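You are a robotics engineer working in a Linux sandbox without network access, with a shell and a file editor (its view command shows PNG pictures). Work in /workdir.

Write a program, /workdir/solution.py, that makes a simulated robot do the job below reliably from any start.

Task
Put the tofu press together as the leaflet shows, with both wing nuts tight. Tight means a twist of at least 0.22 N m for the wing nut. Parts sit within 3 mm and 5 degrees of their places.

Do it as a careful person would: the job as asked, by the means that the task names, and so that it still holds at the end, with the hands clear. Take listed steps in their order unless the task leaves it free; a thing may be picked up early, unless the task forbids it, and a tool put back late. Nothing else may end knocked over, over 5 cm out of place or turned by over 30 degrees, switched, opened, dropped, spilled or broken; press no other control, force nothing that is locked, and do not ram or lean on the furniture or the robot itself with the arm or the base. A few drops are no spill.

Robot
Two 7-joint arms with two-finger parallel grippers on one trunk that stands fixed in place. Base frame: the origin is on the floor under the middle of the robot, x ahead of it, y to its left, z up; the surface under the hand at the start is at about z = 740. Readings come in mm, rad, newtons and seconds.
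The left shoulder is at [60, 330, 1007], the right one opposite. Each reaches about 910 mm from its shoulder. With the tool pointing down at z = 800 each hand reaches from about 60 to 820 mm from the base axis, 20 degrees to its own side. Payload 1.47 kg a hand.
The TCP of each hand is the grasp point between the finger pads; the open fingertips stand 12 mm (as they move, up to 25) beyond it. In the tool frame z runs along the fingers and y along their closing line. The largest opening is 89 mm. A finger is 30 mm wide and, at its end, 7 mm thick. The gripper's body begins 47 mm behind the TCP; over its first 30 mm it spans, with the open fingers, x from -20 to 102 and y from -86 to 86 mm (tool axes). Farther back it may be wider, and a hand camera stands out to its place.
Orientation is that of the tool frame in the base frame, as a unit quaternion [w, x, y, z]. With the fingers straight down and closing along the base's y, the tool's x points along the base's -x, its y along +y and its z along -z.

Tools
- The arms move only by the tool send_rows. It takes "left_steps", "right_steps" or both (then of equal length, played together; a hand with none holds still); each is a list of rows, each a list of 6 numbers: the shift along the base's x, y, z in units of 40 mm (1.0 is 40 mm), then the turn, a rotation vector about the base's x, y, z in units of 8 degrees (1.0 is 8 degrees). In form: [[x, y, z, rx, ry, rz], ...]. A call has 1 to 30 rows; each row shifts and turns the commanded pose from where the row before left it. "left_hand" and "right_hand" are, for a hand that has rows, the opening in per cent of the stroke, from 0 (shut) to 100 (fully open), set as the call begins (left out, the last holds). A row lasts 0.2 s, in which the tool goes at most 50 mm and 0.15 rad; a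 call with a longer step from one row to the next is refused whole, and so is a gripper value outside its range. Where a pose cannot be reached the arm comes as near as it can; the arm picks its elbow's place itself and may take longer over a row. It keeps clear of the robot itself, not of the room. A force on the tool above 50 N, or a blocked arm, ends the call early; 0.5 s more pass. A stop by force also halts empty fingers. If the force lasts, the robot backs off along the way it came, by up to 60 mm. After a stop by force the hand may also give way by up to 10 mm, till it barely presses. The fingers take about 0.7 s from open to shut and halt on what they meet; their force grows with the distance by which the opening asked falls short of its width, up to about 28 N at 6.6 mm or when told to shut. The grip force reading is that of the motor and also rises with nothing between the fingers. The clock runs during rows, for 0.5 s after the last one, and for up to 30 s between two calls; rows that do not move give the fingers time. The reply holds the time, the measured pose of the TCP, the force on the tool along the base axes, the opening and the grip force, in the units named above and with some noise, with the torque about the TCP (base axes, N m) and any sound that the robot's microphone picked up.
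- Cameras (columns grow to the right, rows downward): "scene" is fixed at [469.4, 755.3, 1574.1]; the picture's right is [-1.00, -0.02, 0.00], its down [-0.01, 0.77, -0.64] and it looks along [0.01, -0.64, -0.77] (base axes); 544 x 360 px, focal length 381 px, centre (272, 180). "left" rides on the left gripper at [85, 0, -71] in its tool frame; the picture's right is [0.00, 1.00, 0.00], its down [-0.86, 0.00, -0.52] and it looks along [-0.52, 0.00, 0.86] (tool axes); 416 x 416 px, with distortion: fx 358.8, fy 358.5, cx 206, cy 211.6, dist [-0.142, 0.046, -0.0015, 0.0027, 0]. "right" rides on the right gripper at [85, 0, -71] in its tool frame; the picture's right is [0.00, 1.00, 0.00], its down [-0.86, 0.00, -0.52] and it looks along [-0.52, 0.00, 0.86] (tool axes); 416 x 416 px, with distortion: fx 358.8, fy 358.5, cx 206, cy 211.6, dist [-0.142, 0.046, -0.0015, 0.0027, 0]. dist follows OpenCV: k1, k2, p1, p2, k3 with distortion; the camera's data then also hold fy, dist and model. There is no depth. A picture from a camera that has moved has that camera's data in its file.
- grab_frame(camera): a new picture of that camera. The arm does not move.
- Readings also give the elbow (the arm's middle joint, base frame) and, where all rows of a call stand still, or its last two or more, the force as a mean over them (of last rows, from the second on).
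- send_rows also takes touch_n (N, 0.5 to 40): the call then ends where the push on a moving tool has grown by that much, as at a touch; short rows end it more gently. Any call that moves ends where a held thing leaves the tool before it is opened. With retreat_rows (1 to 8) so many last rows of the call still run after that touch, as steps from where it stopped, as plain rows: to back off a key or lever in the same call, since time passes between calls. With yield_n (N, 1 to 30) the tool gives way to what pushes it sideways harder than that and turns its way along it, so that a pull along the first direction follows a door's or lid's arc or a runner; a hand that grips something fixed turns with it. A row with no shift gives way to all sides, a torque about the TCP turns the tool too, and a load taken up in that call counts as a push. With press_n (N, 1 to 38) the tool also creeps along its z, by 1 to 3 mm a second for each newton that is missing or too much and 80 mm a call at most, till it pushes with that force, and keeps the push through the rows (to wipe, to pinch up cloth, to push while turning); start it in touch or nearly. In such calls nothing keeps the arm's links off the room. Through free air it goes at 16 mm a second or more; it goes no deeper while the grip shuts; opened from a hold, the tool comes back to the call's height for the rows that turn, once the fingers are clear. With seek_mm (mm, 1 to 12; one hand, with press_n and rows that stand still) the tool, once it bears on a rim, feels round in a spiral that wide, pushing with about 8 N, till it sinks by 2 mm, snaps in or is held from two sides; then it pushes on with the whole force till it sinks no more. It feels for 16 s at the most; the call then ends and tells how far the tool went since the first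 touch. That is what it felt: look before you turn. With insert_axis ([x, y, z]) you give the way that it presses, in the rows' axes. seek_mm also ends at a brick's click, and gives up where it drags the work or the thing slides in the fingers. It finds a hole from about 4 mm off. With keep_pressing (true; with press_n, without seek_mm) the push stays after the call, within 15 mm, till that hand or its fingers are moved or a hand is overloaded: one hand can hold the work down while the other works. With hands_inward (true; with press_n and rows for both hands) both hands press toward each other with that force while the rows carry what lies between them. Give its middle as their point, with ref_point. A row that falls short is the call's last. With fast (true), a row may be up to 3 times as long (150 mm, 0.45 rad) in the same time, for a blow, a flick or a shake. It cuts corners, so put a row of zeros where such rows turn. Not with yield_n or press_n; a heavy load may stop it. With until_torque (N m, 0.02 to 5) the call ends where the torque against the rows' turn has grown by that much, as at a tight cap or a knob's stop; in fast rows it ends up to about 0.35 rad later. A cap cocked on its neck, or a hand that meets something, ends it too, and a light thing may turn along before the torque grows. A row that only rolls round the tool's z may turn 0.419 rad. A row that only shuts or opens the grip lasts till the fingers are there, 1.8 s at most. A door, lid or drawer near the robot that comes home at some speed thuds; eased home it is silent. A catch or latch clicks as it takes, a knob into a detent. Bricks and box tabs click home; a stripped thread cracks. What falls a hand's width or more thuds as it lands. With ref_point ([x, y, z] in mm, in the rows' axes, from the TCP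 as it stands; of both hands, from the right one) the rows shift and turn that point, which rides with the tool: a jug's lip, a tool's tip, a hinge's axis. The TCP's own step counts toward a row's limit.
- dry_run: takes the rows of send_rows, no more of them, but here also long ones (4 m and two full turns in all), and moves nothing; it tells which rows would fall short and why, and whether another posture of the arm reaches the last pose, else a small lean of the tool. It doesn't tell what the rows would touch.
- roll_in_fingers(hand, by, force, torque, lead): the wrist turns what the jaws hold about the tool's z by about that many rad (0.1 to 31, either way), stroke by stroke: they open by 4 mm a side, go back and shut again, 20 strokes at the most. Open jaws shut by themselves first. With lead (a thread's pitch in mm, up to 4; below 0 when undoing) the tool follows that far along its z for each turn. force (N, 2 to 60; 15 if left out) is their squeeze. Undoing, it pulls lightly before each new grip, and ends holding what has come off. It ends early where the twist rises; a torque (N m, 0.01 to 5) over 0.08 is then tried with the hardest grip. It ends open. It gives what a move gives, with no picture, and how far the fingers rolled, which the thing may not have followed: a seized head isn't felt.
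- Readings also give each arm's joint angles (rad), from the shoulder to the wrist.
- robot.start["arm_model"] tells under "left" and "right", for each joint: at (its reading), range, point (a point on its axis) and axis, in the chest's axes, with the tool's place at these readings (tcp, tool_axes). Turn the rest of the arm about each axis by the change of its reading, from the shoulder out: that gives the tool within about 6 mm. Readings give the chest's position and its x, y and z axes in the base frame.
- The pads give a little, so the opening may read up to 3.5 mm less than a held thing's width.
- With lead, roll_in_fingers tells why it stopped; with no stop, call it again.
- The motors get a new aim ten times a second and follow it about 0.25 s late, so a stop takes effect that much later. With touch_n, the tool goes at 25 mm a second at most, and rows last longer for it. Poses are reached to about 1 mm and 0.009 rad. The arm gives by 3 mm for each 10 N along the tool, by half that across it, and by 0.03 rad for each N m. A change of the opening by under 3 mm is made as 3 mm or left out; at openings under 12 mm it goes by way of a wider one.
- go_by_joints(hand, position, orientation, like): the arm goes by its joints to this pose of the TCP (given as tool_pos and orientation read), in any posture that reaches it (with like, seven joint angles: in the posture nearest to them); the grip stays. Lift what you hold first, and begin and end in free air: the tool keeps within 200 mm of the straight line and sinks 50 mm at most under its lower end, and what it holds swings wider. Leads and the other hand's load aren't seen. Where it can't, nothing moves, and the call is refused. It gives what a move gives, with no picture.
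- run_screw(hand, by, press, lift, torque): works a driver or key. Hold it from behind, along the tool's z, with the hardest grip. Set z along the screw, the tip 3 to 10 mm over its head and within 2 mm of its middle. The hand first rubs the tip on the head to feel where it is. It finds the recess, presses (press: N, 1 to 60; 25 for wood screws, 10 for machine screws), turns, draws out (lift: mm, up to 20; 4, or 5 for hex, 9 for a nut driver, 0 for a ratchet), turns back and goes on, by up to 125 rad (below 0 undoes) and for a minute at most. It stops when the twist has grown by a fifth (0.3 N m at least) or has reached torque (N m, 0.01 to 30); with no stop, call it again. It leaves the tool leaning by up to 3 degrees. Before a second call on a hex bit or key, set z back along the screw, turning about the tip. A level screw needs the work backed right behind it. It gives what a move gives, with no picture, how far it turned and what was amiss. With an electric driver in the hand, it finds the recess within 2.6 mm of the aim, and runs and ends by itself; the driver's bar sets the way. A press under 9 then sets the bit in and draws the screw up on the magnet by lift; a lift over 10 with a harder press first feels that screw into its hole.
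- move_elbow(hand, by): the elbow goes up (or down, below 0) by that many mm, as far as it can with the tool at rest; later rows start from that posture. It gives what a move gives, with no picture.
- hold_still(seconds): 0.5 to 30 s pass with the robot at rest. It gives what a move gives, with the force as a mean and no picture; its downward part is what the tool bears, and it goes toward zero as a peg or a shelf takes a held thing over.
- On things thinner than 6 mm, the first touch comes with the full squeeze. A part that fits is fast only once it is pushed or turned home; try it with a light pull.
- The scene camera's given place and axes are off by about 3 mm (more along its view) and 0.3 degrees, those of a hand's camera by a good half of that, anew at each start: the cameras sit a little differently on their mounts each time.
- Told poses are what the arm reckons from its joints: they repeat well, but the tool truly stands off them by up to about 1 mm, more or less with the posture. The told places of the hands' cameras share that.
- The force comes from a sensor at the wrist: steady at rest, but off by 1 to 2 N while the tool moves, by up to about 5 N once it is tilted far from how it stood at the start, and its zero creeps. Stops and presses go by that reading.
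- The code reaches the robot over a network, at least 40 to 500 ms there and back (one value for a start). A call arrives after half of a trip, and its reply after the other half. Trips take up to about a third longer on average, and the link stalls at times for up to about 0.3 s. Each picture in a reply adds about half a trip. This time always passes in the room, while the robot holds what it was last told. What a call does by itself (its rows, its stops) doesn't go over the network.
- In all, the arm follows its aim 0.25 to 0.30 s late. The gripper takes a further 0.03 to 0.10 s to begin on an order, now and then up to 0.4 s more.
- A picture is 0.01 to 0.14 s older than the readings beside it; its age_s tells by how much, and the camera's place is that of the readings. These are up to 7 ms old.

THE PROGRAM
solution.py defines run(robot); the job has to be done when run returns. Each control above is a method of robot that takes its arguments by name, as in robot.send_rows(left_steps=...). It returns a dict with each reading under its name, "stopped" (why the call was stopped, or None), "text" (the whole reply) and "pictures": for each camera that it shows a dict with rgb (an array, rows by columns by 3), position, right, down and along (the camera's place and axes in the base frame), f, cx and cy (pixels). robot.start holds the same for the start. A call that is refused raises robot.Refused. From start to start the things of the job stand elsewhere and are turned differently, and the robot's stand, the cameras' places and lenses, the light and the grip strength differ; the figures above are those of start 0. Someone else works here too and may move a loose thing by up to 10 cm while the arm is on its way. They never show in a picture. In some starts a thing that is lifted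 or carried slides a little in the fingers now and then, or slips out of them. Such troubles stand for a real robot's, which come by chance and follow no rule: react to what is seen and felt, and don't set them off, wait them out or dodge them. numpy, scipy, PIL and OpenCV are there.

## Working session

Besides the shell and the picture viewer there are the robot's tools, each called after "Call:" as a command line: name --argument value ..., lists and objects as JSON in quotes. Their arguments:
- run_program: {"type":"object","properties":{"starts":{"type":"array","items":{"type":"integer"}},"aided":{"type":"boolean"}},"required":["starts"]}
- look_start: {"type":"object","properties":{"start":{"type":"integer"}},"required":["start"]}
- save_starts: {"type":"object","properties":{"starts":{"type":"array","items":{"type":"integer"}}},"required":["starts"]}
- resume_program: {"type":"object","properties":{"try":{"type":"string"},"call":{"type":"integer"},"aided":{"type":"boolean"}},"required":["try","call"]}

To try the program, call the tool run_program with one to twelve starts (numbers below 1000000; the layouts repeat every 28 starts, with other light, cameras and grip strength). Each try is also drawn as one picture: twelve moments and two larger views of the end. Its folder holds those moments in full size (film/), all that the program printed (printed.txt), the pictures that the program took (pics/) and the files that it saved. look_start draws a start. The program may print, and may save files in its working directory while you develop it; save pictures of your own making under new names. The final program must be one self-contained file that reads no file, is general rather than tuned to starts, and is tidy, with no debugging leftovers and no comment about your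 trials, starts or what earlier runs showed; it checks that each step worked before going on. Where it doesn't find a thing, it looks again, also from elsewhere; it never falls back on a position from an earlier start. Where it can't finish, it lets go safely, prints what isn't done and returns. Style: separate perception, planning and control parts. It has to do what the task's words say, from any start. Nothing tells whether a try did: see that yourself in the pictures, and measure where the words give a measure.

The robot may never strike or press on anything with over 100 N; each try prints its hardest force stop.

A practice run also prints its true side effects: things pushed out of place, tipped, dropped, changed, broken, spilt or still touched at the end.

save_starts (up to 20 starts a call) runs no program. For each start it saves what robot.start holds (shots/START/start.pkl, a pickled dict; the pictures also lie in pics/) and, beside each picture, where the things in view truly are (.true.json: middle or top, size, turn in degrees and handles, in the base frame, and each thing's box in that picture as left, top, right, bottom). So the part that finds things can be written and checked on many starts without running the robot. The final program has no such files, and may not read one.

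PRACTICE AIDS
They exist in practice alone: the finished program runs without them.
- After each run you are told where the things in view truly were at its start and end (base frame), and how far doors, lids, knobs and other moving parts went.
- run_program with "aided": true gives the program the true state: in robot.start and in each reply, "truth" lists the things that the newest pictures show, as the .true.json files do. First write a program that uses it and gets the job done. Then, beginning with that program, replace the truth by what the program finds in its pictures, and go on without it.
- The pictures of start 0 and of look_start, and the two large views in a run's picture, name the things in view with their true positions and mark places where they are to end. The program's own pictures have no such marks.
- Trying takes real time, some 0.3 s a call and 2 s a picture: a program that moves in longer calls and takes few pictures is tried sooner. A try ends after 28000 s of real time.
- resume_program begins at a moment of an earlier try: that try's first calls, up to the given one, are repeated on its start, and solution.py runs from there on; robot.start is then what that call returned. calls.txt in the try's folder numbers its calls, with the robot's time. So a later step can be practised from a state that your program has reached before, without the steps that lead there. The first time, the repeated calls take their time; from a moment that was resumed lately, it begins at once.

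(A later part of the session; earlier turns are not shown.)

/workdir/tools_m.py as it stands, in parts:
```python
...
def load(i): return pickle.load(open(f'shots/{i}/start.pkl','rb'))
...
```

```bash
cd /workdir; cat runs/010_start12/trace.txt | cut -c1-260; cat runs/010_start12/printed.txt
```

```text
   4    15 base [(array([550., 100., 775.]), np.float64(0.91), np.float64(0.81), 922), (array([550., 100., 775.]), np.float64(0.91), np.float64(0.81), 922), (array([550., 100., 775.]), np.float64(0.91), np.float64(0.81), 922)]
  30    68    found press bar [675. 100. 762.] q 0.93 p 0.83 n 1497
  30    68    found drain plate [505. 391. 766.] q 0.92 p 0.96 n 294
  30    68    found long wall [596. 395. 788.] q 0.85 p 0.89 n 1023
  30    68    found long wall [676. 395. 788.] q 0.84 p 0.91 n 1052
  30    68    found pressing lid [396. -30. 791.] q 0.75 p 0.86 n 495
  30    68    found short wall [ 675. -145.  779.] q 0.85 p 0.87 n 622
  30    68    found short wall [ 524. -145.  779.] q 0.84 p 0.83 n 547
  30    68    found short wall [ 599. -145.  779.] q 0.85 p 0.81 n 568
  30    68    found nylon washer [391.  89. 757.] q 0.83 p 0.83 n 398
  30    68    found nylon washer [422. 282. 757.] q 0.80 p 0.79 n 199
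  30    68    found wing nut [ 454. -200.  764.] q 0.80 p 0.75 n 581
  30    68    found wing nut [439.  59. 761.] q 0.67 p 0.76 n 1129
  30    68    found pressing lid [ 404. -134.  790.] q 0.72 p 0.89 n 598
  30    68 bases [549.44  99.54 775.26] [550.14 100.12 775.55] [array([ 0.25,  0.26,  1.83,  0.11, -0.06,  0.08]), array([-1.04,  0.04, -0.22, -0.01,  0.1 , -0.02])]
  30    68 drain plate straight left cost 8 [505.17 395.03 764.62] lean 0 0 w 58 skew 0
  32    97    confirm [-0.04  0.48  0.64 -0.17 -0.16  0.02] q 0.90 p 0.97 n 136
  35   103    at part [ 0.56 -0.36  0.09 -0.35  0.03  0.29] False
  36   104    gripped 58.0 58 [-0.2, -0.3, 1.4]
  39   111    press q 0.71 n 57 [ 0.25 -0.01  0.31  0.01 -0.01 -0.02] []
  39   111    held q 0.82 n 96 [ 0.5   0.26  0.35 -0.04 -0.28  0.18] [0.06 0.08 0.16 0.12 0.35 0.05]
  41   114    press q 0.85 n 75 [-0.37  0.52  0.27 -0.01  0.02  0.04] []
  41   114    held q 0.79 n 96 [-0.22  0.22 -0.32 -0.01  0.03 -0.01] [0.07 0.09 0.16 0.13 0.36 0.06]
  44   118    lined up [-0.13  0.1   0.05 -0.02  0.2   0.2 ]
  45   120    left 0.4 [-0.3  -0.17 -0.35  0.06  0.11  0.2 ] [-0.1, 0.0, 0.1] [-0.05, 0.05, -0.02]
  48   124    press q 0.86 n 161 [ 0.21  0.08 -0.23 -0.01 -0.03 -0.02] []
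  48   124    seated? q 0.88 n 129 [-0.15 -0.15  0.5  -0.19  0.06 -0.25]
  48   124 long wall straight left cost 1 [595.45 395.15 787.46] lean 0 0 w 10 skew 0
  50   131    confirm [-0.32  0.41  0.04  0.1   0.15  0.03] q 0.89 p 0.93 n 161
  52   136    at part [ 0.07 -0.18  0.45  0.    0.13  0.02] False
  53   137    gripped 10.0 10 [0.1, -0.2, 0.1]
  56   144    press q 0.87 n 115 [ 0.27 -0.3  -0.27  0.06  0.    0.05] [np.float64(0.85)]
  56   144    held q 0.70 n 89 [-0.4   0.18 -0.2   0.25 -0.58 -0.03] [0.15 0.15 0.32 0.35 0.18 0.1 ]
  58   148    press q 0.82 n 88 [-0.05  0.26  0.23 -0.01  0.   -0.04] [np.float64(0.87)]
  58   148    held q 0.71 n 87 [ 0.19  0.01 -0.33  0.    0.19  0.11] [0.14 0.14 0.46 0.29 0.17 0.09]
  64   155    lined up [ 0.21  0.51 -0.17  0.03 -0.01  0.18]
  65   156    left 3.7 [-0.13  0.04 -3.67  0.43  0.07  0.18] [-0.3, 0.3, 0.7] [-0.07, 0.04, -0.02]
  66   174    sought -0.5 [ 2.04 -0.96  0.53 -0.3   0.48  0.83] 5.0, 1267.9]
right_tool_pos: [440.1, -489.8, 1014.8]
right_orientation: [0.0, 0.966, -0.258, 0.002]
right_ft_force: [-0.2, -0.2, 0.1]
right_mean force: [-0.32, -0.3, 0.1]
right_ft_torque: [0.01, -0.05, -0.01]
right_gripper_width: 88.8
right_finger_force: 0.0
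right_joint angles: [-0.058, -0.232, -0.309, 2.136, -0.075, 1.225, 0.188]
right_elbow: [40.2, -345.0, 1304.0]
left joints allow a turn about the tool's z of: [2.618, -4.363]
the left tool went since the first touch: [-2.9, 1.6, -4.4]
chest position: [-0.0, -0.1, 1006.9]
chest axes: [[1.0, 0.0, 0.0], [0.0, 1.0, 0.0001], [0.0, -0.0001, 1.0]]
  69   178    press q 0.81 n 132 [-1.59  0.38  0.16 -0.01 -0.04 -0.22] [np.float64(0.87)]
  69   178    seated? q 0.76 n 151 [ 0.55 -1.35 -0.43 -1.83 -0.19 -0.01]
  69   178 long wall straight left cost 3 [675.67 395.23 787.48] lean 0 0 w 10 skew 0
  71   184    confirm [-0.36  0.4  -0.02  0.05  0.08  0.01] q 0.89 p 0.93 n 159
  73   189    at part [-0.33  0.41  0.22  0.05 -0.08  0.11] False
  74   191    gripped 10.0 10 [0.0, 0.0, -0.1]
  77   197    press q 0.73 n 32 [ 0.07 -0.34 -0.09 -0.01  0.05  0.  ] [np.float64(0.88), np.float64(0.71)]
  77   197    held q 0.72 n 89 [-0.47  0.31 -0.44  0.17 -0.21  0.2 ] [0.14 0.17 0.28 0.51 0.18 0.09]
  79   200    press q 0.64 n 25 [-0.06 -0.02 -0.04 -0.02  0.02  0.12] [np.float64(0.86), np.float64(0.6)]
  79   200    held q 0.72 n 89 [ 0.4   0.01 -0.56 -0.1   0.28 -0.08] [0.14 0.13 0.23 0.33 0.17 0.08]
  81   202    lined up [-0.2  -0.21 -0.    0.12  0.   -0.04]
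  82   204    left 8.3 [-0.7  -0.01 -8.3   0.12  0.   -0.04] [-0.1, -0.3, -0.2] [0.05, -0.07, 0.0]
  83   214    STOP stopped in row 3 (left hand): it sank and bears again, or is held from two sides; the commanded pose is now the measured one
  83   214    sought 0.2 [ 0.86 -1.45 -0.2   0.61  0.81  0.04] 4, -0.3, 0.2]
right_mean force: [-0.26, -0.23, 0.28]
right_ft_torque: [0.05, -0.08, -0.01]
right_gripper_width: 88.8
right_finger_force: 0.0
right_joint angles: [-0.059, -0.232, -0.309, 2.136, -0.075, 1.225, 0.188]
right_elbow: [40.2, -345.0, 1304.0]
left joints allow a turn about the tool's z of: [2.443, -4.712]
the left tool went since the first touch: [-2.2, 1.9, -8.1]
chest position: [-0.0, -0.1, 1006.9]
chest axes: [[1.0, 0.0, 0.0], [0.0, 1.0, 0.0], [0.0, 0.0, 1.0]]
stopped in row 3 (left hand): it sank and bears again, or is held from two sides; the commanded pose is now the measured one
  86   219    press q 0.74 n 33 [ 0.22 -0.07  0.11  0.07  0.01 -0.13] [np.float64(0.87), np.float64(0.67)]
  86   219    seated? q 0.89 n 172 [ 1.41  0.27  0.11 -0.31  0.15 -0.01]
  86   219 short wall straight right cost 14 [ 524.49 -145.35  779.38] lean 30 30 w 10 skew 0
  89   231    confirm [-0.09  0.56  0.02  0.1   0.01  0.02] q 0.88 p 0.89 n 119
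  92   237    at part [-0.    0.52 -0.12  0.13  0.06  0.34] False
  93   238    gripped 10.0 10 [-0.5, -0.5, 0.4]
  97   252    press q 0.59 n 24 [-0.86 -0.57 -0.34  0.06  0.08  0.13] [np.float64(0.52), np.float64(0.68), np.float64(0.76)]
  97   252    held q 0.67 n 73 [-0.17 -0.21 -0.76 -0.02  0.32  0.01] [0.38 0.12 0.26 0.16 0.17 0.11]
  99   254    press q 0.61 n 46 [ 0.25  0.14  0.06 -0.02 -0.03 -0.07] [np.float64(0.0), np.float64(0.55), np.float64(0.76)]
  99   254    held q 0.67 n 74 [ 0.34 -0.12  0.36  0.03 -0.05  0.04] [0.32 0.11 0.24 0.15 0.17 0.11]
 104   261    lined up [ 0.11  0.05  0.45 -0.25 -0.4   0.09]
 105   264    left -0.2 [-0.43 -0.55  0.19 -0.24  0.07  0.09] [-1.2, -0.9, 3.6] [-0.07, -0.14, -0.02]
 108   269    press q 0.69 n 79 [ 0.19  0.02  0.23 -0.06 -0.03  0.06] [np.float64(0.0), np.float64(0.56), np.float64(0.74)]
 108   269    seated? q 0.88 n 119 [ 0.46 -0.21 -0.11 -0.01  0.05 -0.02]
 108   269 short wall straight right cost 3 [ 599.59 -145.48  779.53] lean 0 0 w 10 skew 0
 110   277    confirm [-0.51 -0.27 -0.11 -0.03  0.2  -0.03] q 0.89 p 0.91 n 119
 112   282    at part [-0.04  0.37 -0.02 -0.21 -0.19  0.15] False
 113   283    gripped 10.0 10 [-0.3, -0.4, 0.2]
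 116   291    press q 0.42 n 141 [-0.25  0.04 -0.46  0.03 -0.04 -0.03] [np.float64(0.84), np.float64(0.81), np.float64(0.69), np.float64(0.85)]
 116   291    held q 0.57 n 81 [ 0.38  0.18 -0.05  0.02 -0.07 -0.04] [0.26 0.11 0.41 0.23 0.24 0.08]
 118   294    press q 0.34 n 115 [-0.28 -0.06  0.33 -0.04  0.01  0.02] [np.float64(0.82), np.float64(0.79), np.float64(0.7), np.float64(0.8)]
 118   294    held q 0.76 n 82 [-0.39  0.21 -0.34 -0.18 -0.2   0.07] [0.21 0.08 0.35 0.15 0.21 0.08]
 120   297    lined up [-0.11  0.07 -0.06 -0.18 -0.02 -0.16]
 121   301    left 0.6 [-0.21 -0.63 -0.56 -0.18 -0.02 -0.16] [-0.4, -0.1, 0.4] [-0.01, -0.07, -0.01]
 124   305    press q 0.31 n 123 [-0.11  0.13 -0.21 -0.01  0.01 -0.02] [np.float64(0.84), np.float64(0.79), np.float64(0.75), np.float64(0.84)]
 124   305    seated? q 0.88 n 119 [ 0.61 -0.25  0.18  0.   -0.09  0.19]
 124   305 short wall straight right cost 15 [ 674.67 -145.46  779.51] lean 30 30 w 10 skew 0
 126   311    confirm [-0.09  0.87 -0.07  0.    0.24 -0.03] q 0.89 p 0.89 n 119
 128   316    at part [-0.23 -0.24  0.03  0.05 -0.02  0.01] False
 129   317    gripped 10.0 10 [-0.7, -0.4, 0.6]
 133   330    press q 0.65 n 26 [ 0.63 -0.06 -0.07  0.03 -0.01  0.11] [np.float64(0.48), np.float64(0.78), np.float64(0.8), np.float64(0.0), np.float64(0.72)]
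 133   330    held q 0.60 n 72 [ 0.42 -0.23 -0.36 -0.29 -0.02 -0.2 ] [0.35 0.13 0.26 0.16 0.17 0.13]
 135   333    press q 0.55 n 46 [-0.04 -0.06 -0.15  0.01  0.01 -0.  ] [np.float64(0.0), np.float64(0.62), np.float64(0.81), np.float64(0.0), np.float64(0.72)]
 135   333    held q 0.65 n 76 [ 0.39 -0.06  0.21  0.11 -0.03  0.18] [0.35 0.1  0.24 0.15 0.17 0.1 ]
 141   340    lined up [-0.47  0.54  0.29  0.16 -0.13  0.11]
 142   344    left 0.3 [-0.69 -0.12 -0.33  0.08  0.09 -0.03] [-1.1, -0.6, 4.5] [0.01, -0.01, 0.01]
 145   349    press q 0.63 n 60 [ 0.03 -0.26  0.14  0.01 -0.05 -0.04] [np.float64(0.0), np.float64(0.68), np.float64(0.8), np.float64(0.0), np.float64(0.71)]
 145   349    seated? q 0.89 n 119 [-0.01 -0.58  0.19  0.02  0.01 -0.05]
 145   349 pressing lid straight left cost 1 [395.8  -30.09 790.51] lean 0 0 w 20 skew 0
 149   364    confirm [ 0.04  0.43 -0.05  0.03 -0.25  0.25] q 0.68 p 0.94 n 214
 152   370    at part [-0.12 -0.03  0.35 -0.01  0.04 -0.07] False
 153   371    gripped 20.0 20 [-0.2, -0.4, -0.2]
 156   377    press q 0.77 n 68 [ 0.37  1.04  0.18 -0.04 -0.04 -0.17] [np.float64(0.69), np.float64(0.68), np.float64(0.72), np.float64(0.0), np.float64(0.71), np.float64(0.82)]
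 156   377    held q 0.65 n 168 [ 0.16  0.28 -1.19  0.39 -1.84 -0.01] [0.06 0.22 0.35 0.26 0.12 0.19]
 159   381    press q 0.77 n 60 [ 0.02  0.08  0.1  -0.01  0.02 -0.01] [np.float64(0.72), np.float64(0.71), np.float64(0.75), np.float64(0.0), np.float64(0.77), np.float64(0.81)]
 159   381    held q 0.60 n 169 [ 0.15 -0.07 -0.33  0.07 -0.12 -0.06] [0.07 0.19 0.31 0.23 0.12 0.21]
 163   386    lined up [-0.01 -0.28  0.   -0.1   0.01 -0.07]
 164   393    left 1.7 [-0.13 -0.3  -1.69 -0.26  0.18 -0.07] [-0.2, -0.4, 0.3] [0.08, 0.0, 0.02]
 167   397    press q 0.77 n 58 [ 0.12 -0.15  0.05  0.03  0.03  0.  ] [np.float64(0.75), np.float64(0.76), np.float64(0.78), np.float64(0.0), np.float64(0.7), np.float64(0.77)]
 167   397    seated? q 0.48 n 149 [-0.54 -0.21  1.25 -0.22 -0.71 -0.31]
 167   397 pressing lid straight right cost 2 [ 404.4  -134.32  790.42] lean 0 0 w 20 skew 0
 170   407    confirm [-0.06 -0.26 -0.01  0.16  0.1  -0.02] q 0.74 p 0.92 n 214
 172   412    at part [-0.43  0.67  0.5   0.17 -0.05 -0.1 ] False
 173   413    gripped 20.0 20 [0.0, -0.2, 0.3]
 176   421    press q 0.81 n 70 [-0.99 -0.3  -0.46  0.03  0.08  0.13] [np.float64(0.21), np.float64(0.74), np.float64(0.77), np.float64(0.5), np.float64(0.76), np.float64(0.0), np.float64(0.81)]
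 176   421    held q 0.66 n 169 [ 0.52 -0.73 -1.37  0.44 -1.74 -0.1 ] [0.07 0.22 0.38 0.26 0.11 0.18]
 179   425    press q 0.80 n 59 [-0.04 -0.27  0.06 -0.03 -0.05 -0.01] [np.float64(0.05), np.float64(0.76), np.float64(0.78), np.float64(0.52), np.float64(0.79), np.float64(0.0), np.float64(0.8)]
 179   425    held q 0.59 n 169 [-0.29 -0.11  0.01  0.    0.11  0.06] [0.08 0.19 0.33 0.24 0.12 0.2 ]
 180   426    lined up [-0.29  0.1   0.09 -0.55 -0.19  0.18]
 181   433    left 1.9 [-0.21  0.03 -1.89 -0.22 -0.03  0.26] [-0.3, -0.8, 0.0] [0.07, -0.08, 0.0]
 184   437    press q 0.80 n 60 [-0.2   0.06 -0.16  0.01 -0.   -0.01] [np.float64(0.0), np.float64(0.8), np.float64(0.81), np.float64(0.5), np.float64(0.77), np.float64(0.0), np.float64(0.78)]
 184   437    seated? q 0.53 n 147 [ 1.01 -0.3   1.7  -0.02  0.65 -0.21]
 184   437 press bar straight left cost 5 [674.91  99.65 762.57] lean 1 0 w 30 skew 0
 187   450    confirm [ 0.22  0.43 -0.14 -0.04  0.52 -0.07] q 0.87 p 0.87 n 134
 189   455    at part [-0.69 -0.11  0.26 -0.28  0.08 -0.01] False
 190   457    gripped 30.0 30 [-0.3, 0.0, -0.3]
 193   463    press q 0.81 n 67 [ 0.89  0.21  0.33 -0.06 -0.   -0.1 ] [np.float64(0.0), np.float64(0.0), np.float64(0.76), np.float64(0.0), np.float64(0.0), np.float64(0.8), np.float64(0.74), np.float64(0.0)]
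 193   463    held q 0.71 n 64 [-0.4  -0.22 -1.07 -0.06 -0.14  0.06] [0.11 0.2  0.88 0.35 0.39 0.06]
 195   466    press q 0.77 n 58 [ 0.19  0.28  0.28 -0.01 -0.01 -0.  ] [np.float64(0.0), np.float64(0.73), np.float64(0.81), np.float64(0.0), np.float64(0.0), np.float64(0.84), np.float64(0.66), np.float64(0.0)]
 195   466    held q 0.73 n 64 [ 0.31  0.2  -0.07  0.05  0.06  0.03] [0.1  0.19 0.56 0.26 0.39 0.05]
 201   473    lined up [ 0.28  0.01 -0.33 -0.04 -0.08 -0.12]
 202   478    left 0.3 [-0.55  0.08 -0.35 -0.12 -0.   -0.12] [-0.8, 0.5, 2.6] [0.04, -0.04, 0.01]
 205   483    press q 0.74 n 72 [ 0.25 -0.25 -0.02  0.01 -0.02  0.03] [np.float64(0.09), np.float64(0.72), np.float64(0.79), np.float64(0.28), np.float64(0.64), np.float64(0.76), np.float64(0.65), np.float64(0.28)]
 205   483    seated? q 0.80 n 114 [ 0.34 -0.46  0.74  0.09  0.03  0.02]
 211   495    inspect nylon washer [(array([390.9,  89.3, 757.4]), 0, np.float64(0.79), np.float64(0.75)), (array([390.9,  89.3, 757.4]), 0, np.float64(0.8), np.float64(0.75)), (array([390.9,  88.8, 761.2]), 23, np.float64(0.37), np.float64(0.7)), (array([390.
 218   512    inspect nylon washer [(array([422.5, 282.5, 757.3]), 0, np.float64(0.8), np.float64(0.78)), (array([422.5, 282.5, 757.3]), 0, np.float64(0.81), np.float64(0.78)), (array([422.6, 282.3, 760.7]), 21, np.float64(0.4), np.float64(0.74)), (array([422.
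 218   512 nylon washer straight left cost 12 [390.87  89.33 757.4 ] lean 0 0 w 25 skew 0
 220   520    confirm [ 0.27 -0.08  0.02 -0.02  0.    1.28] q 0.72 p 0.68 n 65
 222   525    at part [-0.35 -0.46 -0.59  0.03  0.02 -0.34] False
 223   526    gripped 23.6 25 [-0.1, 0.0, 0.0]
 226   535    press q 0.71 n 132 [-0.35  0.54 -0.12  0.08  0.01 -0.01] [np.float64(0.83), np.float64(0.1), np.float64(0.65), np.float64(0.68), np.float64(0.11), np.float64(0.59), np.float64(0.74), np.float64(0.16), np.float64(0.16)]
 226   535    held q 0.42 n 45 [ 0.25 -0.01  1.29  0.01  1.79 -0.  ] [0.16 1.   1.11 1.45 0.39 0.4 ]
 229   539    press q 0.69 n 117 [ 0.04  0.16 -0.08 -0.05  0.01  0.  ] [np.float64(0.71), np.float64(0.07), np.float64(0.6), np.float64(0.69), np.float64(0.0), np.float64(0.54), np.float64(0.68), np.float64(0.0), np.float64(0.06)]
 229   539    held q 0.45 n 45 [-0.16 -0.05 -0.07 -0.01  0.18  0.  ] [0.15 0.45 0.48 0.8  0.39 0.4 ]
 231   542    lined up [ 0.18  0.22 -0.15  0.22 -0.09 -0.1 ]
 232   545    left -1.7 [-0.12  0.68  1.75  0.39 -0.09 -0.1 ] [0.4, -3.3, 1.0] [-0.06, -0.06, 0.03]
 235   549    press q 0.72 n 119 [-0.15 -0.04  0.05 -0.02 -0.04 -0.01] [np.float64(0.81), np.float64(0.07), np.float64(0.72), np.float64(0.8), np.float64(0.23), np.float64(0.66), np.float64(0.74), np.float64(0.55), np.float64(0.23)]
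 235   549    seated? q 0.68 n 44 [-0.55 -0.48 -1.   -0.01  1.13 -0.  ]
 235   549 nylon washer straight left cost 13 [422.47 282.53 757.32] lean 0 0 w 25 skew 0
 237   556    confirm [-0.06  0.24  0.11 -0.02  0.    0.17] q 0.76 p 0.70 n 66
 239   561    at part [ 0.32 -0.03  0.12 -0.36 -0.03  0.12] False
 240   563    gripped 23.6 25 [0.0, 0.0, 0.5]
 243   570    press q 0.73 n 61 [-0.19 -0.36 -0.29  0.03  0.03 -0.01] [np.float64(0.65), np.float64(0.0), np.float64(0.76), np.float64(0.76), np.float64(0.0), np.float64(0.77), np.float64(0.0), np.float64(0.0), np.float64(0.0), np.float64(0.07)]
 243   570    held q 0.37 n 42 [-0.3  -0.04  0.41  0.02  1.81 -0.  ] [0.45 1.02 1.18 1.5  0.65 0.4 ]
 246   574    press q 0.71 n 57 [ 0.22  0.11  0.08  0.   -0.01  0.03] [np.float64(0.57), np.float64(0.04), np.float64(0.71), np.float64(0.76), np.float64(0.0), np.float64(0.79), np.float64(0.0), np.float64(0.0), np.float64(0.0), np.float64(0.13)]
 246   574    held q 0.45 n 42 [ 0.18  0.03  0.37  0.01  0.43 -0.  ] [0.22 0.43 0.48 0.76 0.46 0.4 ]
 252   581    lined up [ 0.55 -0.34 -0.71  0.23 -0.03 -0.05]
 253   584    left -1.6 [-0.16  0.5   1.59  0.07  0.   -0.05] [-0.2, -0.3, 2.9] [0.07, 0.01, 0.01]
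 256   589    press q 0.71 n 59 [-0.34  0.19  0.01 -0.02 -0.02  0.04] [np.float64(0.62), np.float64(0.16), np.float64(0.75), np.float64(0.72), np.float64(0.0), np.float64(0.85), np.float64(0.0), np.float64(0.0), np.float64(0.0), np.float64(0.16)]
 256   589    seated? q 0.66 n 59 [-0.11 -0.09 -1.24  0.52  1.6  -0.  ]
 263   604    inspect wing nut [(array([ 454. , -200.7,  764.5]), 0, np.float64(0.76), np.float64(0.85)), (array([ 454. , -200.7,  764.5]), 0, np.float64(0.77), np.float64(0.85)), (array([ 454. , -200.7,  764.5]), 0, np.float64(0.76), np.float64(0.85)), (array
 270   626    inspect wing nut [(array([439.5,  56.7, 761.5]), 90, np.float64(0.69), np.float64(0.88)), (array([439.5,  56.7, 761.6]), 89, np.float64(0.7), np.float64(0.88)), (array([439.5,  56.7, 761.6]), 89, np.float64(0.69), np.float64(0.88)), (array([439.5
 270   626 wing nut straight left cost 11 [ 454.03 -200.65  764.46] lean 0 0 w 15.5 skew 0
 272   630    confirm [ 0.33  0.95 -0.06  0.04 -0.08 -0.22] q 0.71 p 0.66 n 159
 275   636    at part [ 0.34 -0.02 -0.21  0.03  0.11 -0.04] False
 276   638    gripped 16.0 15.5 [-0.3, 0.4, -0.3]
 280   648    press q 0.69 n 134 [ 0.54 -0.12  0.1  -0.14 -0.07  0.  ] [np.float64(0.77), np.float64(0.1), np.float64(0.65), np.float64(0.76), np.float64(0.15), np.float64(0.0), np.float64(0.75), np.float64(0.36), np.float64(0.62), np.float64(0.0), np.float64(
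 280   648    held q 0.66 n 128 [ 0.15 -0.03  1.23  0.05  1.37 -0.04] [0.07 0.83 0.93 0.93 0.33 0.23]
 283   652    press q 0.71 n 130 [ 0.09 -0.09  0.11  0.08  0.05 -0.02] [np.float64(0.55), np.float64(0.1), np.float64(0.58), np.float64(0.71), np.float64(0.0), np.float64(0.0), np.float64(0.75), np.float64(0.0), np.float64(0.53), np.float64(0.0), np.float64(0.
 283   652    held q 0.67 n 130 [-0.44  0.11 -0.21  0.01  0.02  0.02] [0.07 0.44 0.46 0.71 0.31 0.2 ]
 284   654    lined up [ 0.16 -0.28 -0.17  0.08 -0.04  0.23]
 285   656    left 6.8 [ 0.16  0.17 -6.77  0.25 -0.04  0.06] [-0.7, -0.1, -0.1] [-0.06, 0.0, 0.04]
```

View /workdir/runs/010_start12/film.png

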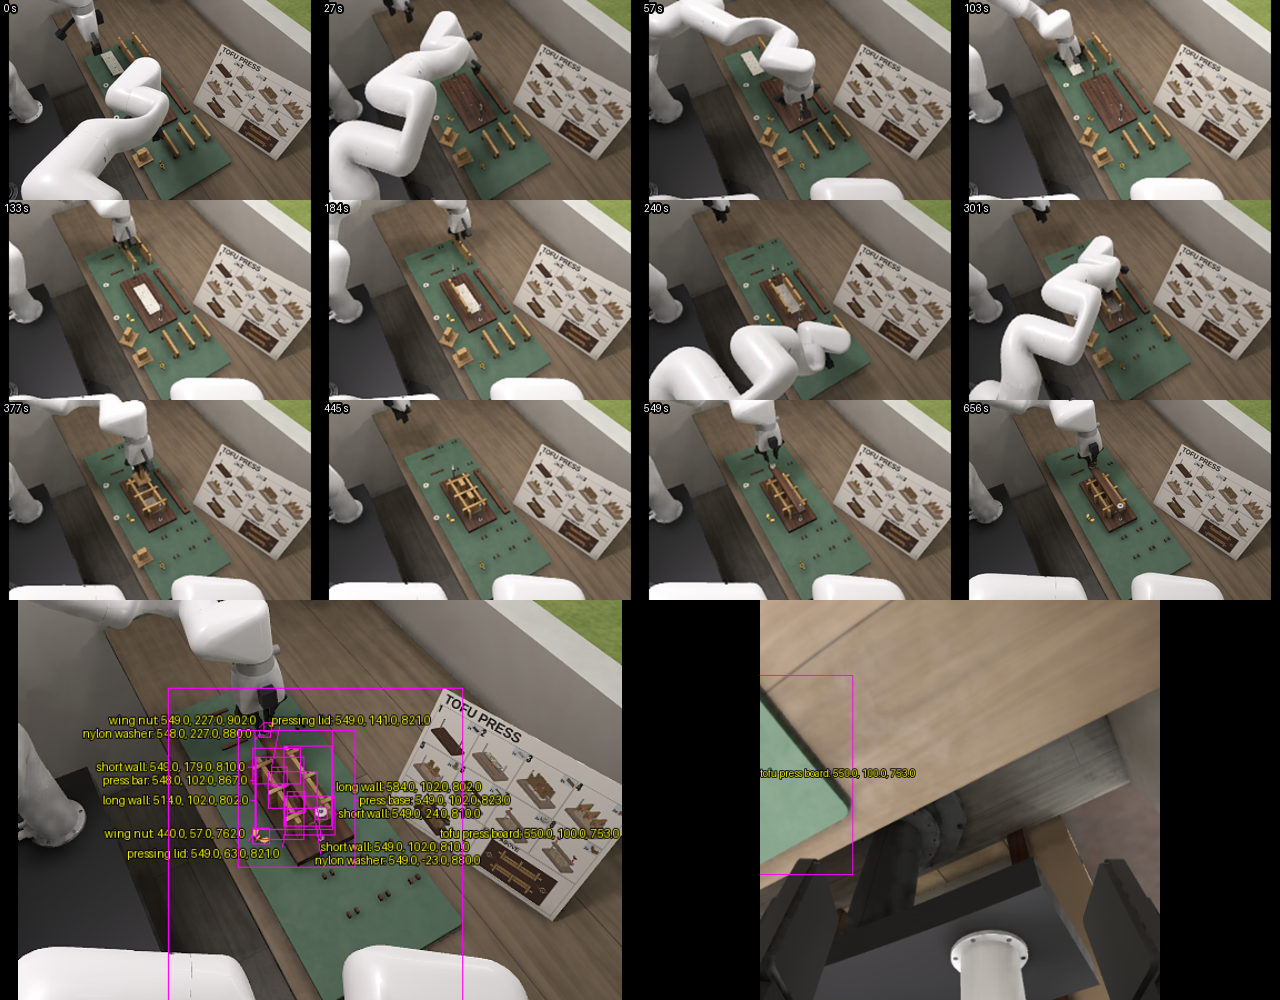

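```bash
cd /workdir && tail -3 runs/010_start12/calls.txt | cut -c1-200; python - <<'EOF'
import pickle
f=open('runs/010_start12/log.pkl','rb')
while True:
    try: r=pickle.load(f)
    except EOFError: break
print(r[3]['text'])
EOF
cat > solution.py <<'EOF'
import numpy as np
from scipy.spatial.transform import Rotation
def run(robot):
    S={'r':robot.start}
    def yaw():
        w,x,y,z=S['r']['left_orientation']; R=Rotation.from_quat([x,y,z,w]).as_matrix(); return np.degrees(np.arctan2(R[1,0],R[0,0]))
    def show(tag):
        r=S['r']; snd=[l for l in r['text'].split('\n') if 'sound' in l or 'hear' in l]
        print(tag,'%.1f'%r['time'],r['left_tool_pos'],'yaw %.1f q7 %.2f'%(yaw(),r['left_joint angles'][6]),'F',r['left_ft_force'],'T',r['left_ft_torque'],'w',r['left_gripper_width'],r['left_finger_force'],(r['stopped'] or '')[:70],snd)
    def send(rows,**k):
        S['r']=robot.send_rows(left_steps=rows,**k); return S['r']
    def roll(deg,per=20,**k):
        n=int(np.ceil(abs(deg)/per)); return send([[0,0,0,0,0,deg/n/8]]*n+[[0]*6]*2,**k)
    show('start')
    z0=S['r']['left_tool_pos'][2]; p0=np.array(S['r']['left_tool_pos'])
    q=S['r']['left_joint angles'][6]
    print(S['r']['left_joint angles'])
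    roll(-np.degrees(1.5-q),press_n=3); show('first')
    for i in range(24):
        send([[0]*6]*2,left_hand=62); 
        roll(180); send([[0]*6]*3,left_hand=0); show(' regrip')
        left=S['r']['left_tool_pos'][2]-(z0-6.8)
        if left>1.5:
            roll(-180,press_n=3,until_torque=0.15); show('turn left %.1f'%left)
        else:
            for j in range(12):
                r=roll(-15,per=5,until_torque=0.15); show('  slow')
                if abs(r['left_ft_torque'][2])>0.12 or r['stopped']: break
            else: continue
            for j in range(14):
                r=roll(-2); show('  step')
                if abs(r['left_ft_torque'][2])>0.45: break
            return
EOF
```

```text
283 652.3 s grab_frame
284 653.8 s send_rows
285 655.5 s send_rows
time: 655.5
left_tool_pos: [548.9, 226.5, 918.2]
left_orientation: [0.011, 0.709, 0.705, -0.01]
left_ft_force: [-0.7, -0.1, -0.1]
left_ft_torque: [-0.06, 0.0, 0.04]
left_gripper_width: 15.2
left_finger_force: 27.8
left_joint angles: [0.246, 0.143, -0.051, 2.014, 0.044, 0.976, 1.738]
left_elbow: [152.0, 310.1, 1289.8]
right_tool_pos: [439.6, -490.2, 1015.6]
right_orientation: [0.001, 0.966, -0.258, 0.003]
right_ft_force: [0.5, -0.5, 0.3]
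right_ft_torque: [0.08, 0.07, -0.02]
right_gripper_width: 88.8
right_finger_force: 0.2
right_joint angles: [-0.696, -0.234, 0.271, 2.138, 0.065, 1.223, 0.066]
right_elbow: [55.1, -307.1, 1304.2]
left joints allow a turn about the tool's z of: [4.887, -1.222]
chest position: [-0.0, -0.1, 1006.9]
chest axes: [[1.0, 0.0, 0.0], [0.0, 1.0, 0.0], [0.0, 0.0, 1.0]]
stopped in row 5 (left hand): the force on the tool changed by as much as was asked; the commanded pose now lies on the row's line, as far along as the tool got
```

Call:
resume_program --try "010_start12" --call 285

```text
start 12: the program ran to its end; ended at 1119 s after 255 calls; force stops 0; side effects: tp nut1 is still touched; picture: runs/011_start12/film.png
truly, at the start (base frame, mm): drain plate middle [505.0, 395.0, 765.0], turned -90.0 degrees; long wall middle [595.0, 395.0, 788.0], turned -90.0 degrees; long wall middle [675.0, 395.0, 788.0], turned -90.0 degrees; short wall middle [525.0, -145.0, 780.0], turned -90.0 degrees; short wall middle [600.0, -145.0, 780.0], turned -90.0 degrees; short wall middle [675.0, -145.0, 780.0], turned -90.0 degrees; pressing lid middle [396.0, -30.0, 791.0], turned -144.0 degrees; pressing lid middle [405.0, -134.0, 791.0], turned 0.0 degrees; press bar middle [675.0, 100.0, 763.0], turned -90.0 degrees; nylon washer middle [422.0, 282.0, 758.0], turned -8.0 degrees; nylon washer middle [391.0, 89.0, 758.0], turned -36.0 degrees; wing nut middle [439.0, 59.0, 762.0], turned 110.0 degrees; wing nut middle [455.0, -200.0, 765.0], turned -90.0 degrees; press base middle [550.0, 100.0, 823.0], turned -90.0 degrees; tofu press board middle [550.0, 100.0, 753.0], turned -90.0 degrees
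truly, at the end (base frame, mm): drain plate middle [549.0, 102.0, 780.0], turned -90.0 degrees; long wall middle [514.0, 103.0, 802.0], turned -90.0 degrees; long wall middle [584.0, 103.0, 802.0], turned -90.0 degrees; short wall middle [549.0, 181.0, 810.0], turned -180.0 degrees; short wall middle [549.0, 103.0, 810.0], turned -180.0 degrees; short wall middle [549.0, 25.0, 810.0], turned -180.0 degrees; pressing lid middle [549.0, 142.0, 821.0], turned -90.0 degrees; pressing lid middle [549.0, 64.0, 821.0], turned 90.0 degrees; press bar middle [549.0, 103.0, 871.0], turned -90.0 degrees; nylon washer middle [549.0, -21.0, 891.0], turned 51.0 degrees; nylon washer middle [548.0, 228.0, 876.0], turned 111.0 degrees; wing nut middle [440.0, 57.0, 762.0], turned 110.0 degrees; wing nut middle [549.0, 228.0, 891.0], turned 153.0 degrees; press base middle [549.0, 103.0, 823.0], turned -90.0 degrees; tofu press board middle [550.0, 100.0, 753.0], turned -90.0 degrees
 yaw 61.3 q7 0.43 F [-0.4, 0.2, -0.7] T [-0.06, -0.01, 0.01] w 41.6 28.0  []
  slow 1083.5 [548.6, 226.5, 910.1] yaw 46.3 q7 0.17 F [-0.2, 0.8, -0.5] T [-0.09, -0.03, -0.01] w 41.6 27.7  []
  slow 1085.2 [548.8, 226.7, 909.9] yaw 31.6 q7 -0.08 F [-0.3, 0.8, -0.9] T [-0.09, -0.04, 0.0] w 41.6 27.7  []
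 regrip 1091.7 [548.7, 226.6, 910.0] yaw -148.6 q7 3.06 F [-0.3, 0.3, -0.6] T [-0.05, -0.06, 0.0] w 41.6 28.0  []
  slow 1093.5 [548.6, 226.7, 909.9] yaw -163.7 q7 2.80 F [0.0, 0.5, -0.7] T [-0.05, 0.0, -0.02] w 41.6 28.4  []
  slow 1095.1 [548.7, 226.9, 910.0] yaw -178.9 q7 2.53 F [-0.2, 0.5, -0.5] T [-0.03, -0.07, -0.01] w 41.6 27.7  []
  slow 1096.8 [548.7, 227.1, 909.9] yaw 166.4 q7 2.27 F [-2.9, 1.4, -0.2] T [0.01, -0.01, 0.01] w 41.6 28.1  []
  slow 1098.6 [548.8, 227.3, 909.9] yaw 151.4 q7 2.01 F [-1.3, 3.5, -0.3] T [-0.02, -0.03, 0.04] w 41.6 27.5  []
  slow 1100.3 [548.9, 227.4, 909.8] yaw 136.4 q7 1.74 F [-1.3, 4.2, 0.0] T [-0.06, -0.07, 0.04] w 41.6 28.0  []
  slow 1102.0 [548.8, 227.8, 909.6] yaw 121.2 q7 1.48 F [1.4, 3.6, -0.4] T [-0.04, -0.07, 0.04] w 41.6 27.5  []
  slow 1103.7 [549.0, 227.8, 909.5] yaw 106.3 q7 1.22 F [1.7, 3.4, -0.5] T [-0.07, -0.05, 0.04] w 41.6 28.1  []
  slow 1105.4 [549.1, 227.9, 909.5] yaw 91.5 q7 0.96 F [1.7, 2.9, -0.6] T [-0.07, -0.06, 0.04] w 41.6 27.8  []
  slow 1107.1 [549.1, 227.9, 909.4] yaw 76.2 q7 0.69 F [1.6, 3.3, -0.5] T [-0.08, -0.05, 0.05] w 41.6 27.7  []
  slow 1108.1 [548.9, 226.8, 909.4] yaw 74.3 q7 0.66 F [0.0, 0.5, -0.5] T [-0.06, -0.06, -0.03] w 42.0 27.6 stopped in row 2 (left hand): the torque grew by the amount asked; the []
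  step 1109.5 [548.9, 226.8, 909.4] yaw 72.6 q7 0.63 F [-2.0, -1.0, -0.5] T [-0.12, -0.04, 0.04] w 42.0 27.6  []
  step 1110.8 [548.9, 226.8, 909.4] yaw 70.6 q7 0.59 F [-2.9, -1.8, -0.6] T [-0.11, -0.04, 0.04] w 42.0 27.5  []
  step 1112.1 [549.2, 227.3, 909.5] yaw 69.0 q7 0.56 F [-2.1, -1.5, -0.6] T [-0.09, -0.05, 0.31] w 42.0 27.8  []
  step 1113.4 [549.4, 227.8, 909.5] yaw 67.3 q7 0.54 F [1.1, 1.5, -0.6] T [-0.11, 0.0, 0.34] w 42.0 27.4  []
  step 1114.7 [549.4, 227.6, 909.4] yaw 65.1 q7 0.50 F [0.1, 0.8, -0.7] T [-0.11, -0.05, 0.37] w 41.6 28.0  []
  step 1116.0 [549.5, 227.8, 909.3] yaw 63.2 q7 0.46 F [0.2, 0.4, -0.7] T [-0.07, -0.02, 0.41] w 41.6 28.2  []
  step 1117.3 [549.6, 228.0, 909.3] yaw 61.4 q7 0.43 F [0.6, 0.9, -0.6] T [-0.11, -0.05, 0.43] w 41.6 28.2  []
  step 1118.6 [549.2, 227.4, 909.4] yaw 59.3 q7 0.40 F [1.0, 1.4, -0.6] T [-0.05, -0.01, 0.48] w 42.0 27.8  []
```

```bash
cd /workdir && grep -v slow runs/011_start12/printed.txt | cut -c1-170 | head -60; grep slow runs/011_start12/printed.txt | cut -c1-130 | awk 'NR%6==0' | head -40
```

```text
start 655.5 [548.8, 226.5, 918.1] yaw 89.7 q7 1.74 F [-0.7, -0.1, -0.1] T [-0.06, 0.0, 0.04] w 15.2 27.7 stopped in row 5 (left hand): the force on the tool changed by as
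[0.246, 0.143, -0.051, 2.014, 0.044, 0.976, 1.738]
first 656.8 [548.9, 225.8, 918.1] yaw 103.3 q7 1.98 F [-1.3, 0.2, 2.6] T [-0.05, -0.05, -0.15] w 15.6 28.2  []
 regrip 663.5 [549.1, 226.1, 916.1] yaw -148.7 q7 3.06 F [2.9, -1.1, -0.6] T [-0.03, -0.07, 0.03] w 41.6 27.6  []
turn left 4.8 666.4 [549.0, 226.2, 915.4] yaw 31.3 q7 -0.07 F [-1.0, -0.3, 3.2] T [-0.08, -0.05, 0.05] w 41.6 27.9  []
 regrip 672.5 [548.9, 226.1, 912.5] yaw -148.8 q7 3.06 F [-0.4, 0.2, -0.7] T [-0.07, -0.05, 0.01] w 41.6 28.2  []
 regrip 700.5 [548.5, 226.6, 913.0] yaw -148.7 q7 3.06 F [-0.3, 0.2, -0.3] T [-0.03, -0.05, 0.03] w 41.6 28.4  []
turn left 1.7 703.5 [549.8, 227.4, 912.4] yaw 31.2 q7 -0.07 F [1.6, 1.6, 2.9] T [-0.04, -0.01, 0.06] w 41.6 27.5  []
 regrip 709.9 [548.6, 226.5, 909.3] yaw -148.8 q7 3.06 F [-0.4, 0.6, -0.5] T [-0.1, -0.06, 0.01] w 41.6 27.8  []
 regrip 737.8 [548.9, 226.6, 910.3] yaw -148.6 q7 3.06 F [-0.2, 0.2, -0.2] T [-0.04, -0.02, 0.02] w 41.6 28.1  []
 regrip 764.6 [548.6, 226.6, 909.9] yaw -148.8 q7 3.06 F [-0.1, 0.1, -0.2] T [-0.04, -0.03, 0.02] w 41.6 27.6  []
 regrip 793.1 [548.7, 226.6, 909.6] yaw -148.6 q7 3.06 F [-0.1, 0.4, -0.2] T [-0.08, -0.01, 0.03] w 41.6 27.8  []
 regrip 821.6 [548.5, 226.7, 910.6] yaw -148.7 q7 3.06 F [-0.2, 0.5, -0.1] T [-0.06, -0.03, 0.02] w 41.6 27.8  []
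 regrip 847.8 [548.7, 227.0, 909.9] yaw -148.7 q7 3.06 F [-0.2, 0.4, -0.5] T [-0.04, -0.01, 0.02] w 41.6 27.6  []
 regrip 875.6 [548.7, 227.0, 910.0] yaw -148.8 q7 3.06 F [-0.2, 0.2, -0.6] T [-0.04, -0.03, 0.01] w 41.6 27.6  []
 regrip 903.4 [548.9, 227.0, 910.3] yaw -148.7 q7 3.06 F [-0.4, 1.0, -0.4] T [-0.13, -0.05, 0.02] w 41.6 27.5  []
 regrip 929.8 [548.7, 227.0, 910.3] yaw -148.6 q7 3.06 F [-0.4, 0.5, -0.3] T [-0.07, -0.04, 0.01] w 41.6 27.7  []
 regrip 956.2 [548.3, 226.9, 910.2] yaw -148.9 q7 3.06 F [-0.3, 0.6, -0.6] T [-0.1, -0.05, 0.02] w 41.6 28.0  []
 regrip 982.3 [548.9, 227.0, 910.2] yaw -148.5 q7 3.06 F [-0.2, 0.5, -0.6] T [-0.05, -0.01, 0.0] w 41.6 28.4  []
 regrip 1008.9 [548.8, 227.3, 910.1] yaw -148.5 q7 3.06 F [-0.2, 0.6, -0.4] T [-0.09, -0.04, 0.01] w 41.6 27.9  []
 regrip 1036.9 [548.9, 226.9, 910.3] yaw -148.6 q7 3.06 F [0.0, 0.5, -0.4] T [-0.07, -0.02, 0.01] w 41.6 28.0  []
 regrip 1063.1 [548.5, 226.9, 909.9] yaw -148.6 q7 3.06 F [-0.4, 0.5, -0.3] T [-0.07, -0.06, 0.01] w 41.6 27.7  []
 regrip 1091.7 [548.7, 226.6, 910.0] yaw -148.6 q7 3.06 F [-0.3, 0.3, -0.6] T [-0.05, -0.06, 0.0] w 41.6 28.0  []
  step 1109.5 [548.9, 226.8, 909.4] yaw 72.6 q7 0.63 F [-2.0, -1.0, -0.5] T [-0.12, -0.04, 0.04] w 42.0 27.6  []
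  step 1110.8 [548.9, 226.8, 909.4] yaw 70.6 q7 0.59 F [-2.9, -1.8, -0.6] T [-0.11, -0.04, 0.04] w 42.0 27.5  []
  step 1112.1 [549.2, 227.3, 909.5] yaw 69.0 q7 0.56 F [-2.1, -1.5, -0.6] T [-0.09, -0.05, 0.31] w 42.0 27.8  []
  step 1113.4 [549.4, 227.8, 909.5] yaw 67.3 q7 0.54 F [1.1, 1.5, -0.6] T [-0.11, 0.0, 0.34] w 42.0 27.4  []
  step 1114.7 [549.4, 227.6, 909.4] yaw 65.1 q7 0.50 F [0.1, 0.8, -0.7] T [-0.11, -0.05, 0.37] w 41.6 28.0  []
  step 1116.0 [549.5, 227.8, 909.3] yaw 63.2 q7 0.46 F [0.2, 0.4, -0.7] T [-0.07, -0.02, 0.41] w 41.6 28.2  []
  step 1117.3 [549.6, 228.0, 909.3] yaw 61.4 q7 0.43 F [0.6, 0.9, -0.6] T [-0.11, -0.05, 0.43] w 41.6 28.2  []
  step 1118.6 [549.2, 227.4, 909.4] yaw 59.3 q7 0.40 F [1.0, 1.4, -0.6] T [-0.05, -0.01, 0.48] w 42.0 27.8  []
  slow 683.6 [548.9, 226.2, 912.2] yaw 121.4 q7 1.48 F [-0.6, 0.2, -3.9] T [-0.06, -0.05, 0.02] w 41.6 28.0  []
  slow 694.0 [549.0, 226.8, 911.9] yaw 31.5 q7 -0.08 F [-0.5, 0.3, -3.8] T [-0.03, -0.05, 0.03] w 41.6 27.5  []
  slow 721.0 [548.8, 227.0, 909.5] yaw 121.3 q7 1.48 F [0.3, 2.6, -2.4] T [0.02, -0.05, 0.04] w 41.6 28.0  []
  slow 731.3 [548.8, 226.6, 909.2] yaw 31.4 q7 -0.09 F [0.0, 0.2, -4.1] T [-0.02, -0.04, 0.05] w 41.6 27.3  []
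  slow 748.1 [548.7, 226.0, 910.0] yaw 121.2 q7 1.48 F [-0.3, 0.5, -0.3] T [-0.07, -0.03, 0.01] w 41.6 27.6  []
  slow 758.7 [548.2, 226.4, 909.5] yaw 31.2 q7 -0.09 F [-0.5, 0.7, -0.4] T [-0.06, -0.05, 0.03] w 41.6 27.8  []
  slow 774.8 [548.5, 226.5, 909.6] yaw 121.2 q7 1.48 F [-0.4, 0.4, -0.5] T [-0.04, -0.07, 0.04] w 41.6 27.8  []
  slow 786.6 [548.7, 226.5, 909.7] yaw 31.4 q7 -0.09 F [-0.6, 0.7, -0.6] T [-0.09, -0.03, 0.03] w 41.6 27.6  []
  slow 803.3 [548.8, 227.0, 909.3] yaw 121.6 q7 1.49 F [-0.1, 0.7, -0.2] T [-0.07, -0.03, 0.03] w 41.6 27.7  []
  slow 815.1 [548.7, 226.7, 910.1] yaw 31.6 q7 -0.09 F [-0.7, 1.0, -0.7] T [-0.07, -0.08, 0.03] w 41.6 28.1  []
  slow 832.0 [548.5, 227.4, 910.0] yaw 121.2 q7 1.48 F [-0.1, 1.1, -0.2] T [-0.07, -0.05, 0.03] w 41.6 27.5  []
  slow 842.1 [548.5, 227.4, 909.6] yaw 31.3 q7 -0.09 F [-0.3, 0.9, -0.5] T [-0.12, -0.05, -0.01] w 41.6 27.9  []
  slow 858.1 [548.5, 226.8, 909.6] yaw 121.2 q7 1.48 F [-0.4, 0.8, -0.4] T [-0.07, -0.05, 0.02] w 41.6 27.9  []
  slow 869.1 [548.7, 227.1, 909.3] yaw 31.6 q7 -0.09 F [-0.4, 0.8, -3.2] T [-0.12, -0.03, 0.03] w 41.6 27.9  []
  slow 885.9 [548.7, 227.1, 909.6] yaw 121.4 q7 1.48 F [0.1, 1.9, -0.2] T [-0.14, -0.06, -0.02] w 41.6 27.9  []
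  slow 896.9 [548.4, 226.9, 909.7] yaw 31.2 q7 -0.09 F [-0.4, 3.3, -0.6] T [-0.08, -0.01, 0.03] w 41.6 27.1  []
  slow 913.7 [548.8, 226.8, 909.9] yaw 121.3 q7 1.48 F [-0.4, 0.8, -0.8] T [-0.08, -0.05, 0.01] w 41.6 27.6  []
  slow 924.1 [548.5, 227.0, 909.6] yaw 31.3 q7 -0.09 F [-0.7, 0.7, -0.6] T [-0.07, -0.12, 0.01] w 41.6 27.4  []
  slow 940.0 [548.6, 227.1, 910.0] yaw 121.4 q7 1.48 F [0.0, 0.7, -0.4] T [-0.1, 0.0, 0.01] w 41.6 27.3  []
  slow 950.2 [548.6, 227.2, 909.7] yaw 31.4 q7 -0.09 F [-0.3, 1.1, -0.5] T [-0.16, -0.02, 0.01] w 41.6 27.8  []
  slow 966.4 [548.6, 227.4, 909.9] yaw 121.6 q7 1.49 F [-1.0, 3.9, -0.1] T [-0.09, -0.01, 0.05] w 41.6 27.6  []
  slow 976.5 [548.7, 227.3, 909.6] yaw 31.1 q7 -0.09 F [0.0, 1.6, -0.4] T [-0.09, -0.03, -0.02] w 41.6 27.5  []
  slow 992.6 [548.7, 226.7, 909.8] yaw 121.6 q7 1.49 F [-0.6, 0.6, -0.3] T [-0.01, -0.18, 0.0] w 41.6 27.3  []
  slow 1003.3 [548.3, 227.0, 909.6] yaw 31.3 q7 -0.09 F [-0.4, 0.9, -0.3] T [-0.08, -0.06, 0.0] w 41.6 28.0  []
  slow 1019.2 [548.6, 226.9, 909.7] yaw 121.2 q7 1.48 F [-0.4, 0.3, -0.4] T [-0.07, -0.01, 0.0] w 41.6 27.6  []
  slow 1030.4 [548.6, 227.0, 909.5] yaw 31.4 q7 -0.09 F [-1.5, 1.0, -0.3] T [-0.06, -0.05, 0.02] w 41.6 28.0  []
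  slow 1047.1 [548.4, 227.5, 909.9] yaw 121.6 q7 1.49 F [-1.1, 4.2, -0.7] T [0.08, -0.15, 0.04] w 41.6 27.6  []
  slow 1057.4 [548.6, 227.3, 909.6] yaw 31.2 q7 -0.09 F [1.9, 3.7, -0.3] T [-0.1, -0.07, 0.04] w 41.6 27.8  []
  slow 1073.3 [548.4, 226.8, 909.6] yaw 121.5 q7 1.48 F [-0.3, 1.1, -0.6] T [-0.15, -0.06, 0.02] w 41.6 27.5  []
  slow 1085.2 [548.8, 226.7, 909.9] yaw 31.6 q7 -0.08 F [-0.3, 0.8, -0.9] T [-0.09, -0.04, 0.0] w 41.6 27.7  []
  slow 1102.0 [548.8, 227.8, 909.6] yaw 121.2 q7 1.48 F [1.4, 3.6, -0.4] T [-0.04, -0.07, 0.04] w 41.6 27.5  []
```

```bash
cd /workdir && ls runs/011_start12/film; python - <<'EOF'
import cv2,glob,numpy as np
im=cv2.imread('runs/011_start12/film.png'); cv2.imwrite('tmp/m.png',im[400:])
EOF
```

```text
00_0s.png
01_43s.png
02_97s.png
03_145s.png
04_197s.png
05_283s.png
06_356s.png
07_495s.png
08_610s.png
09_842s.png
10_986s.png
11_1119s.png
```

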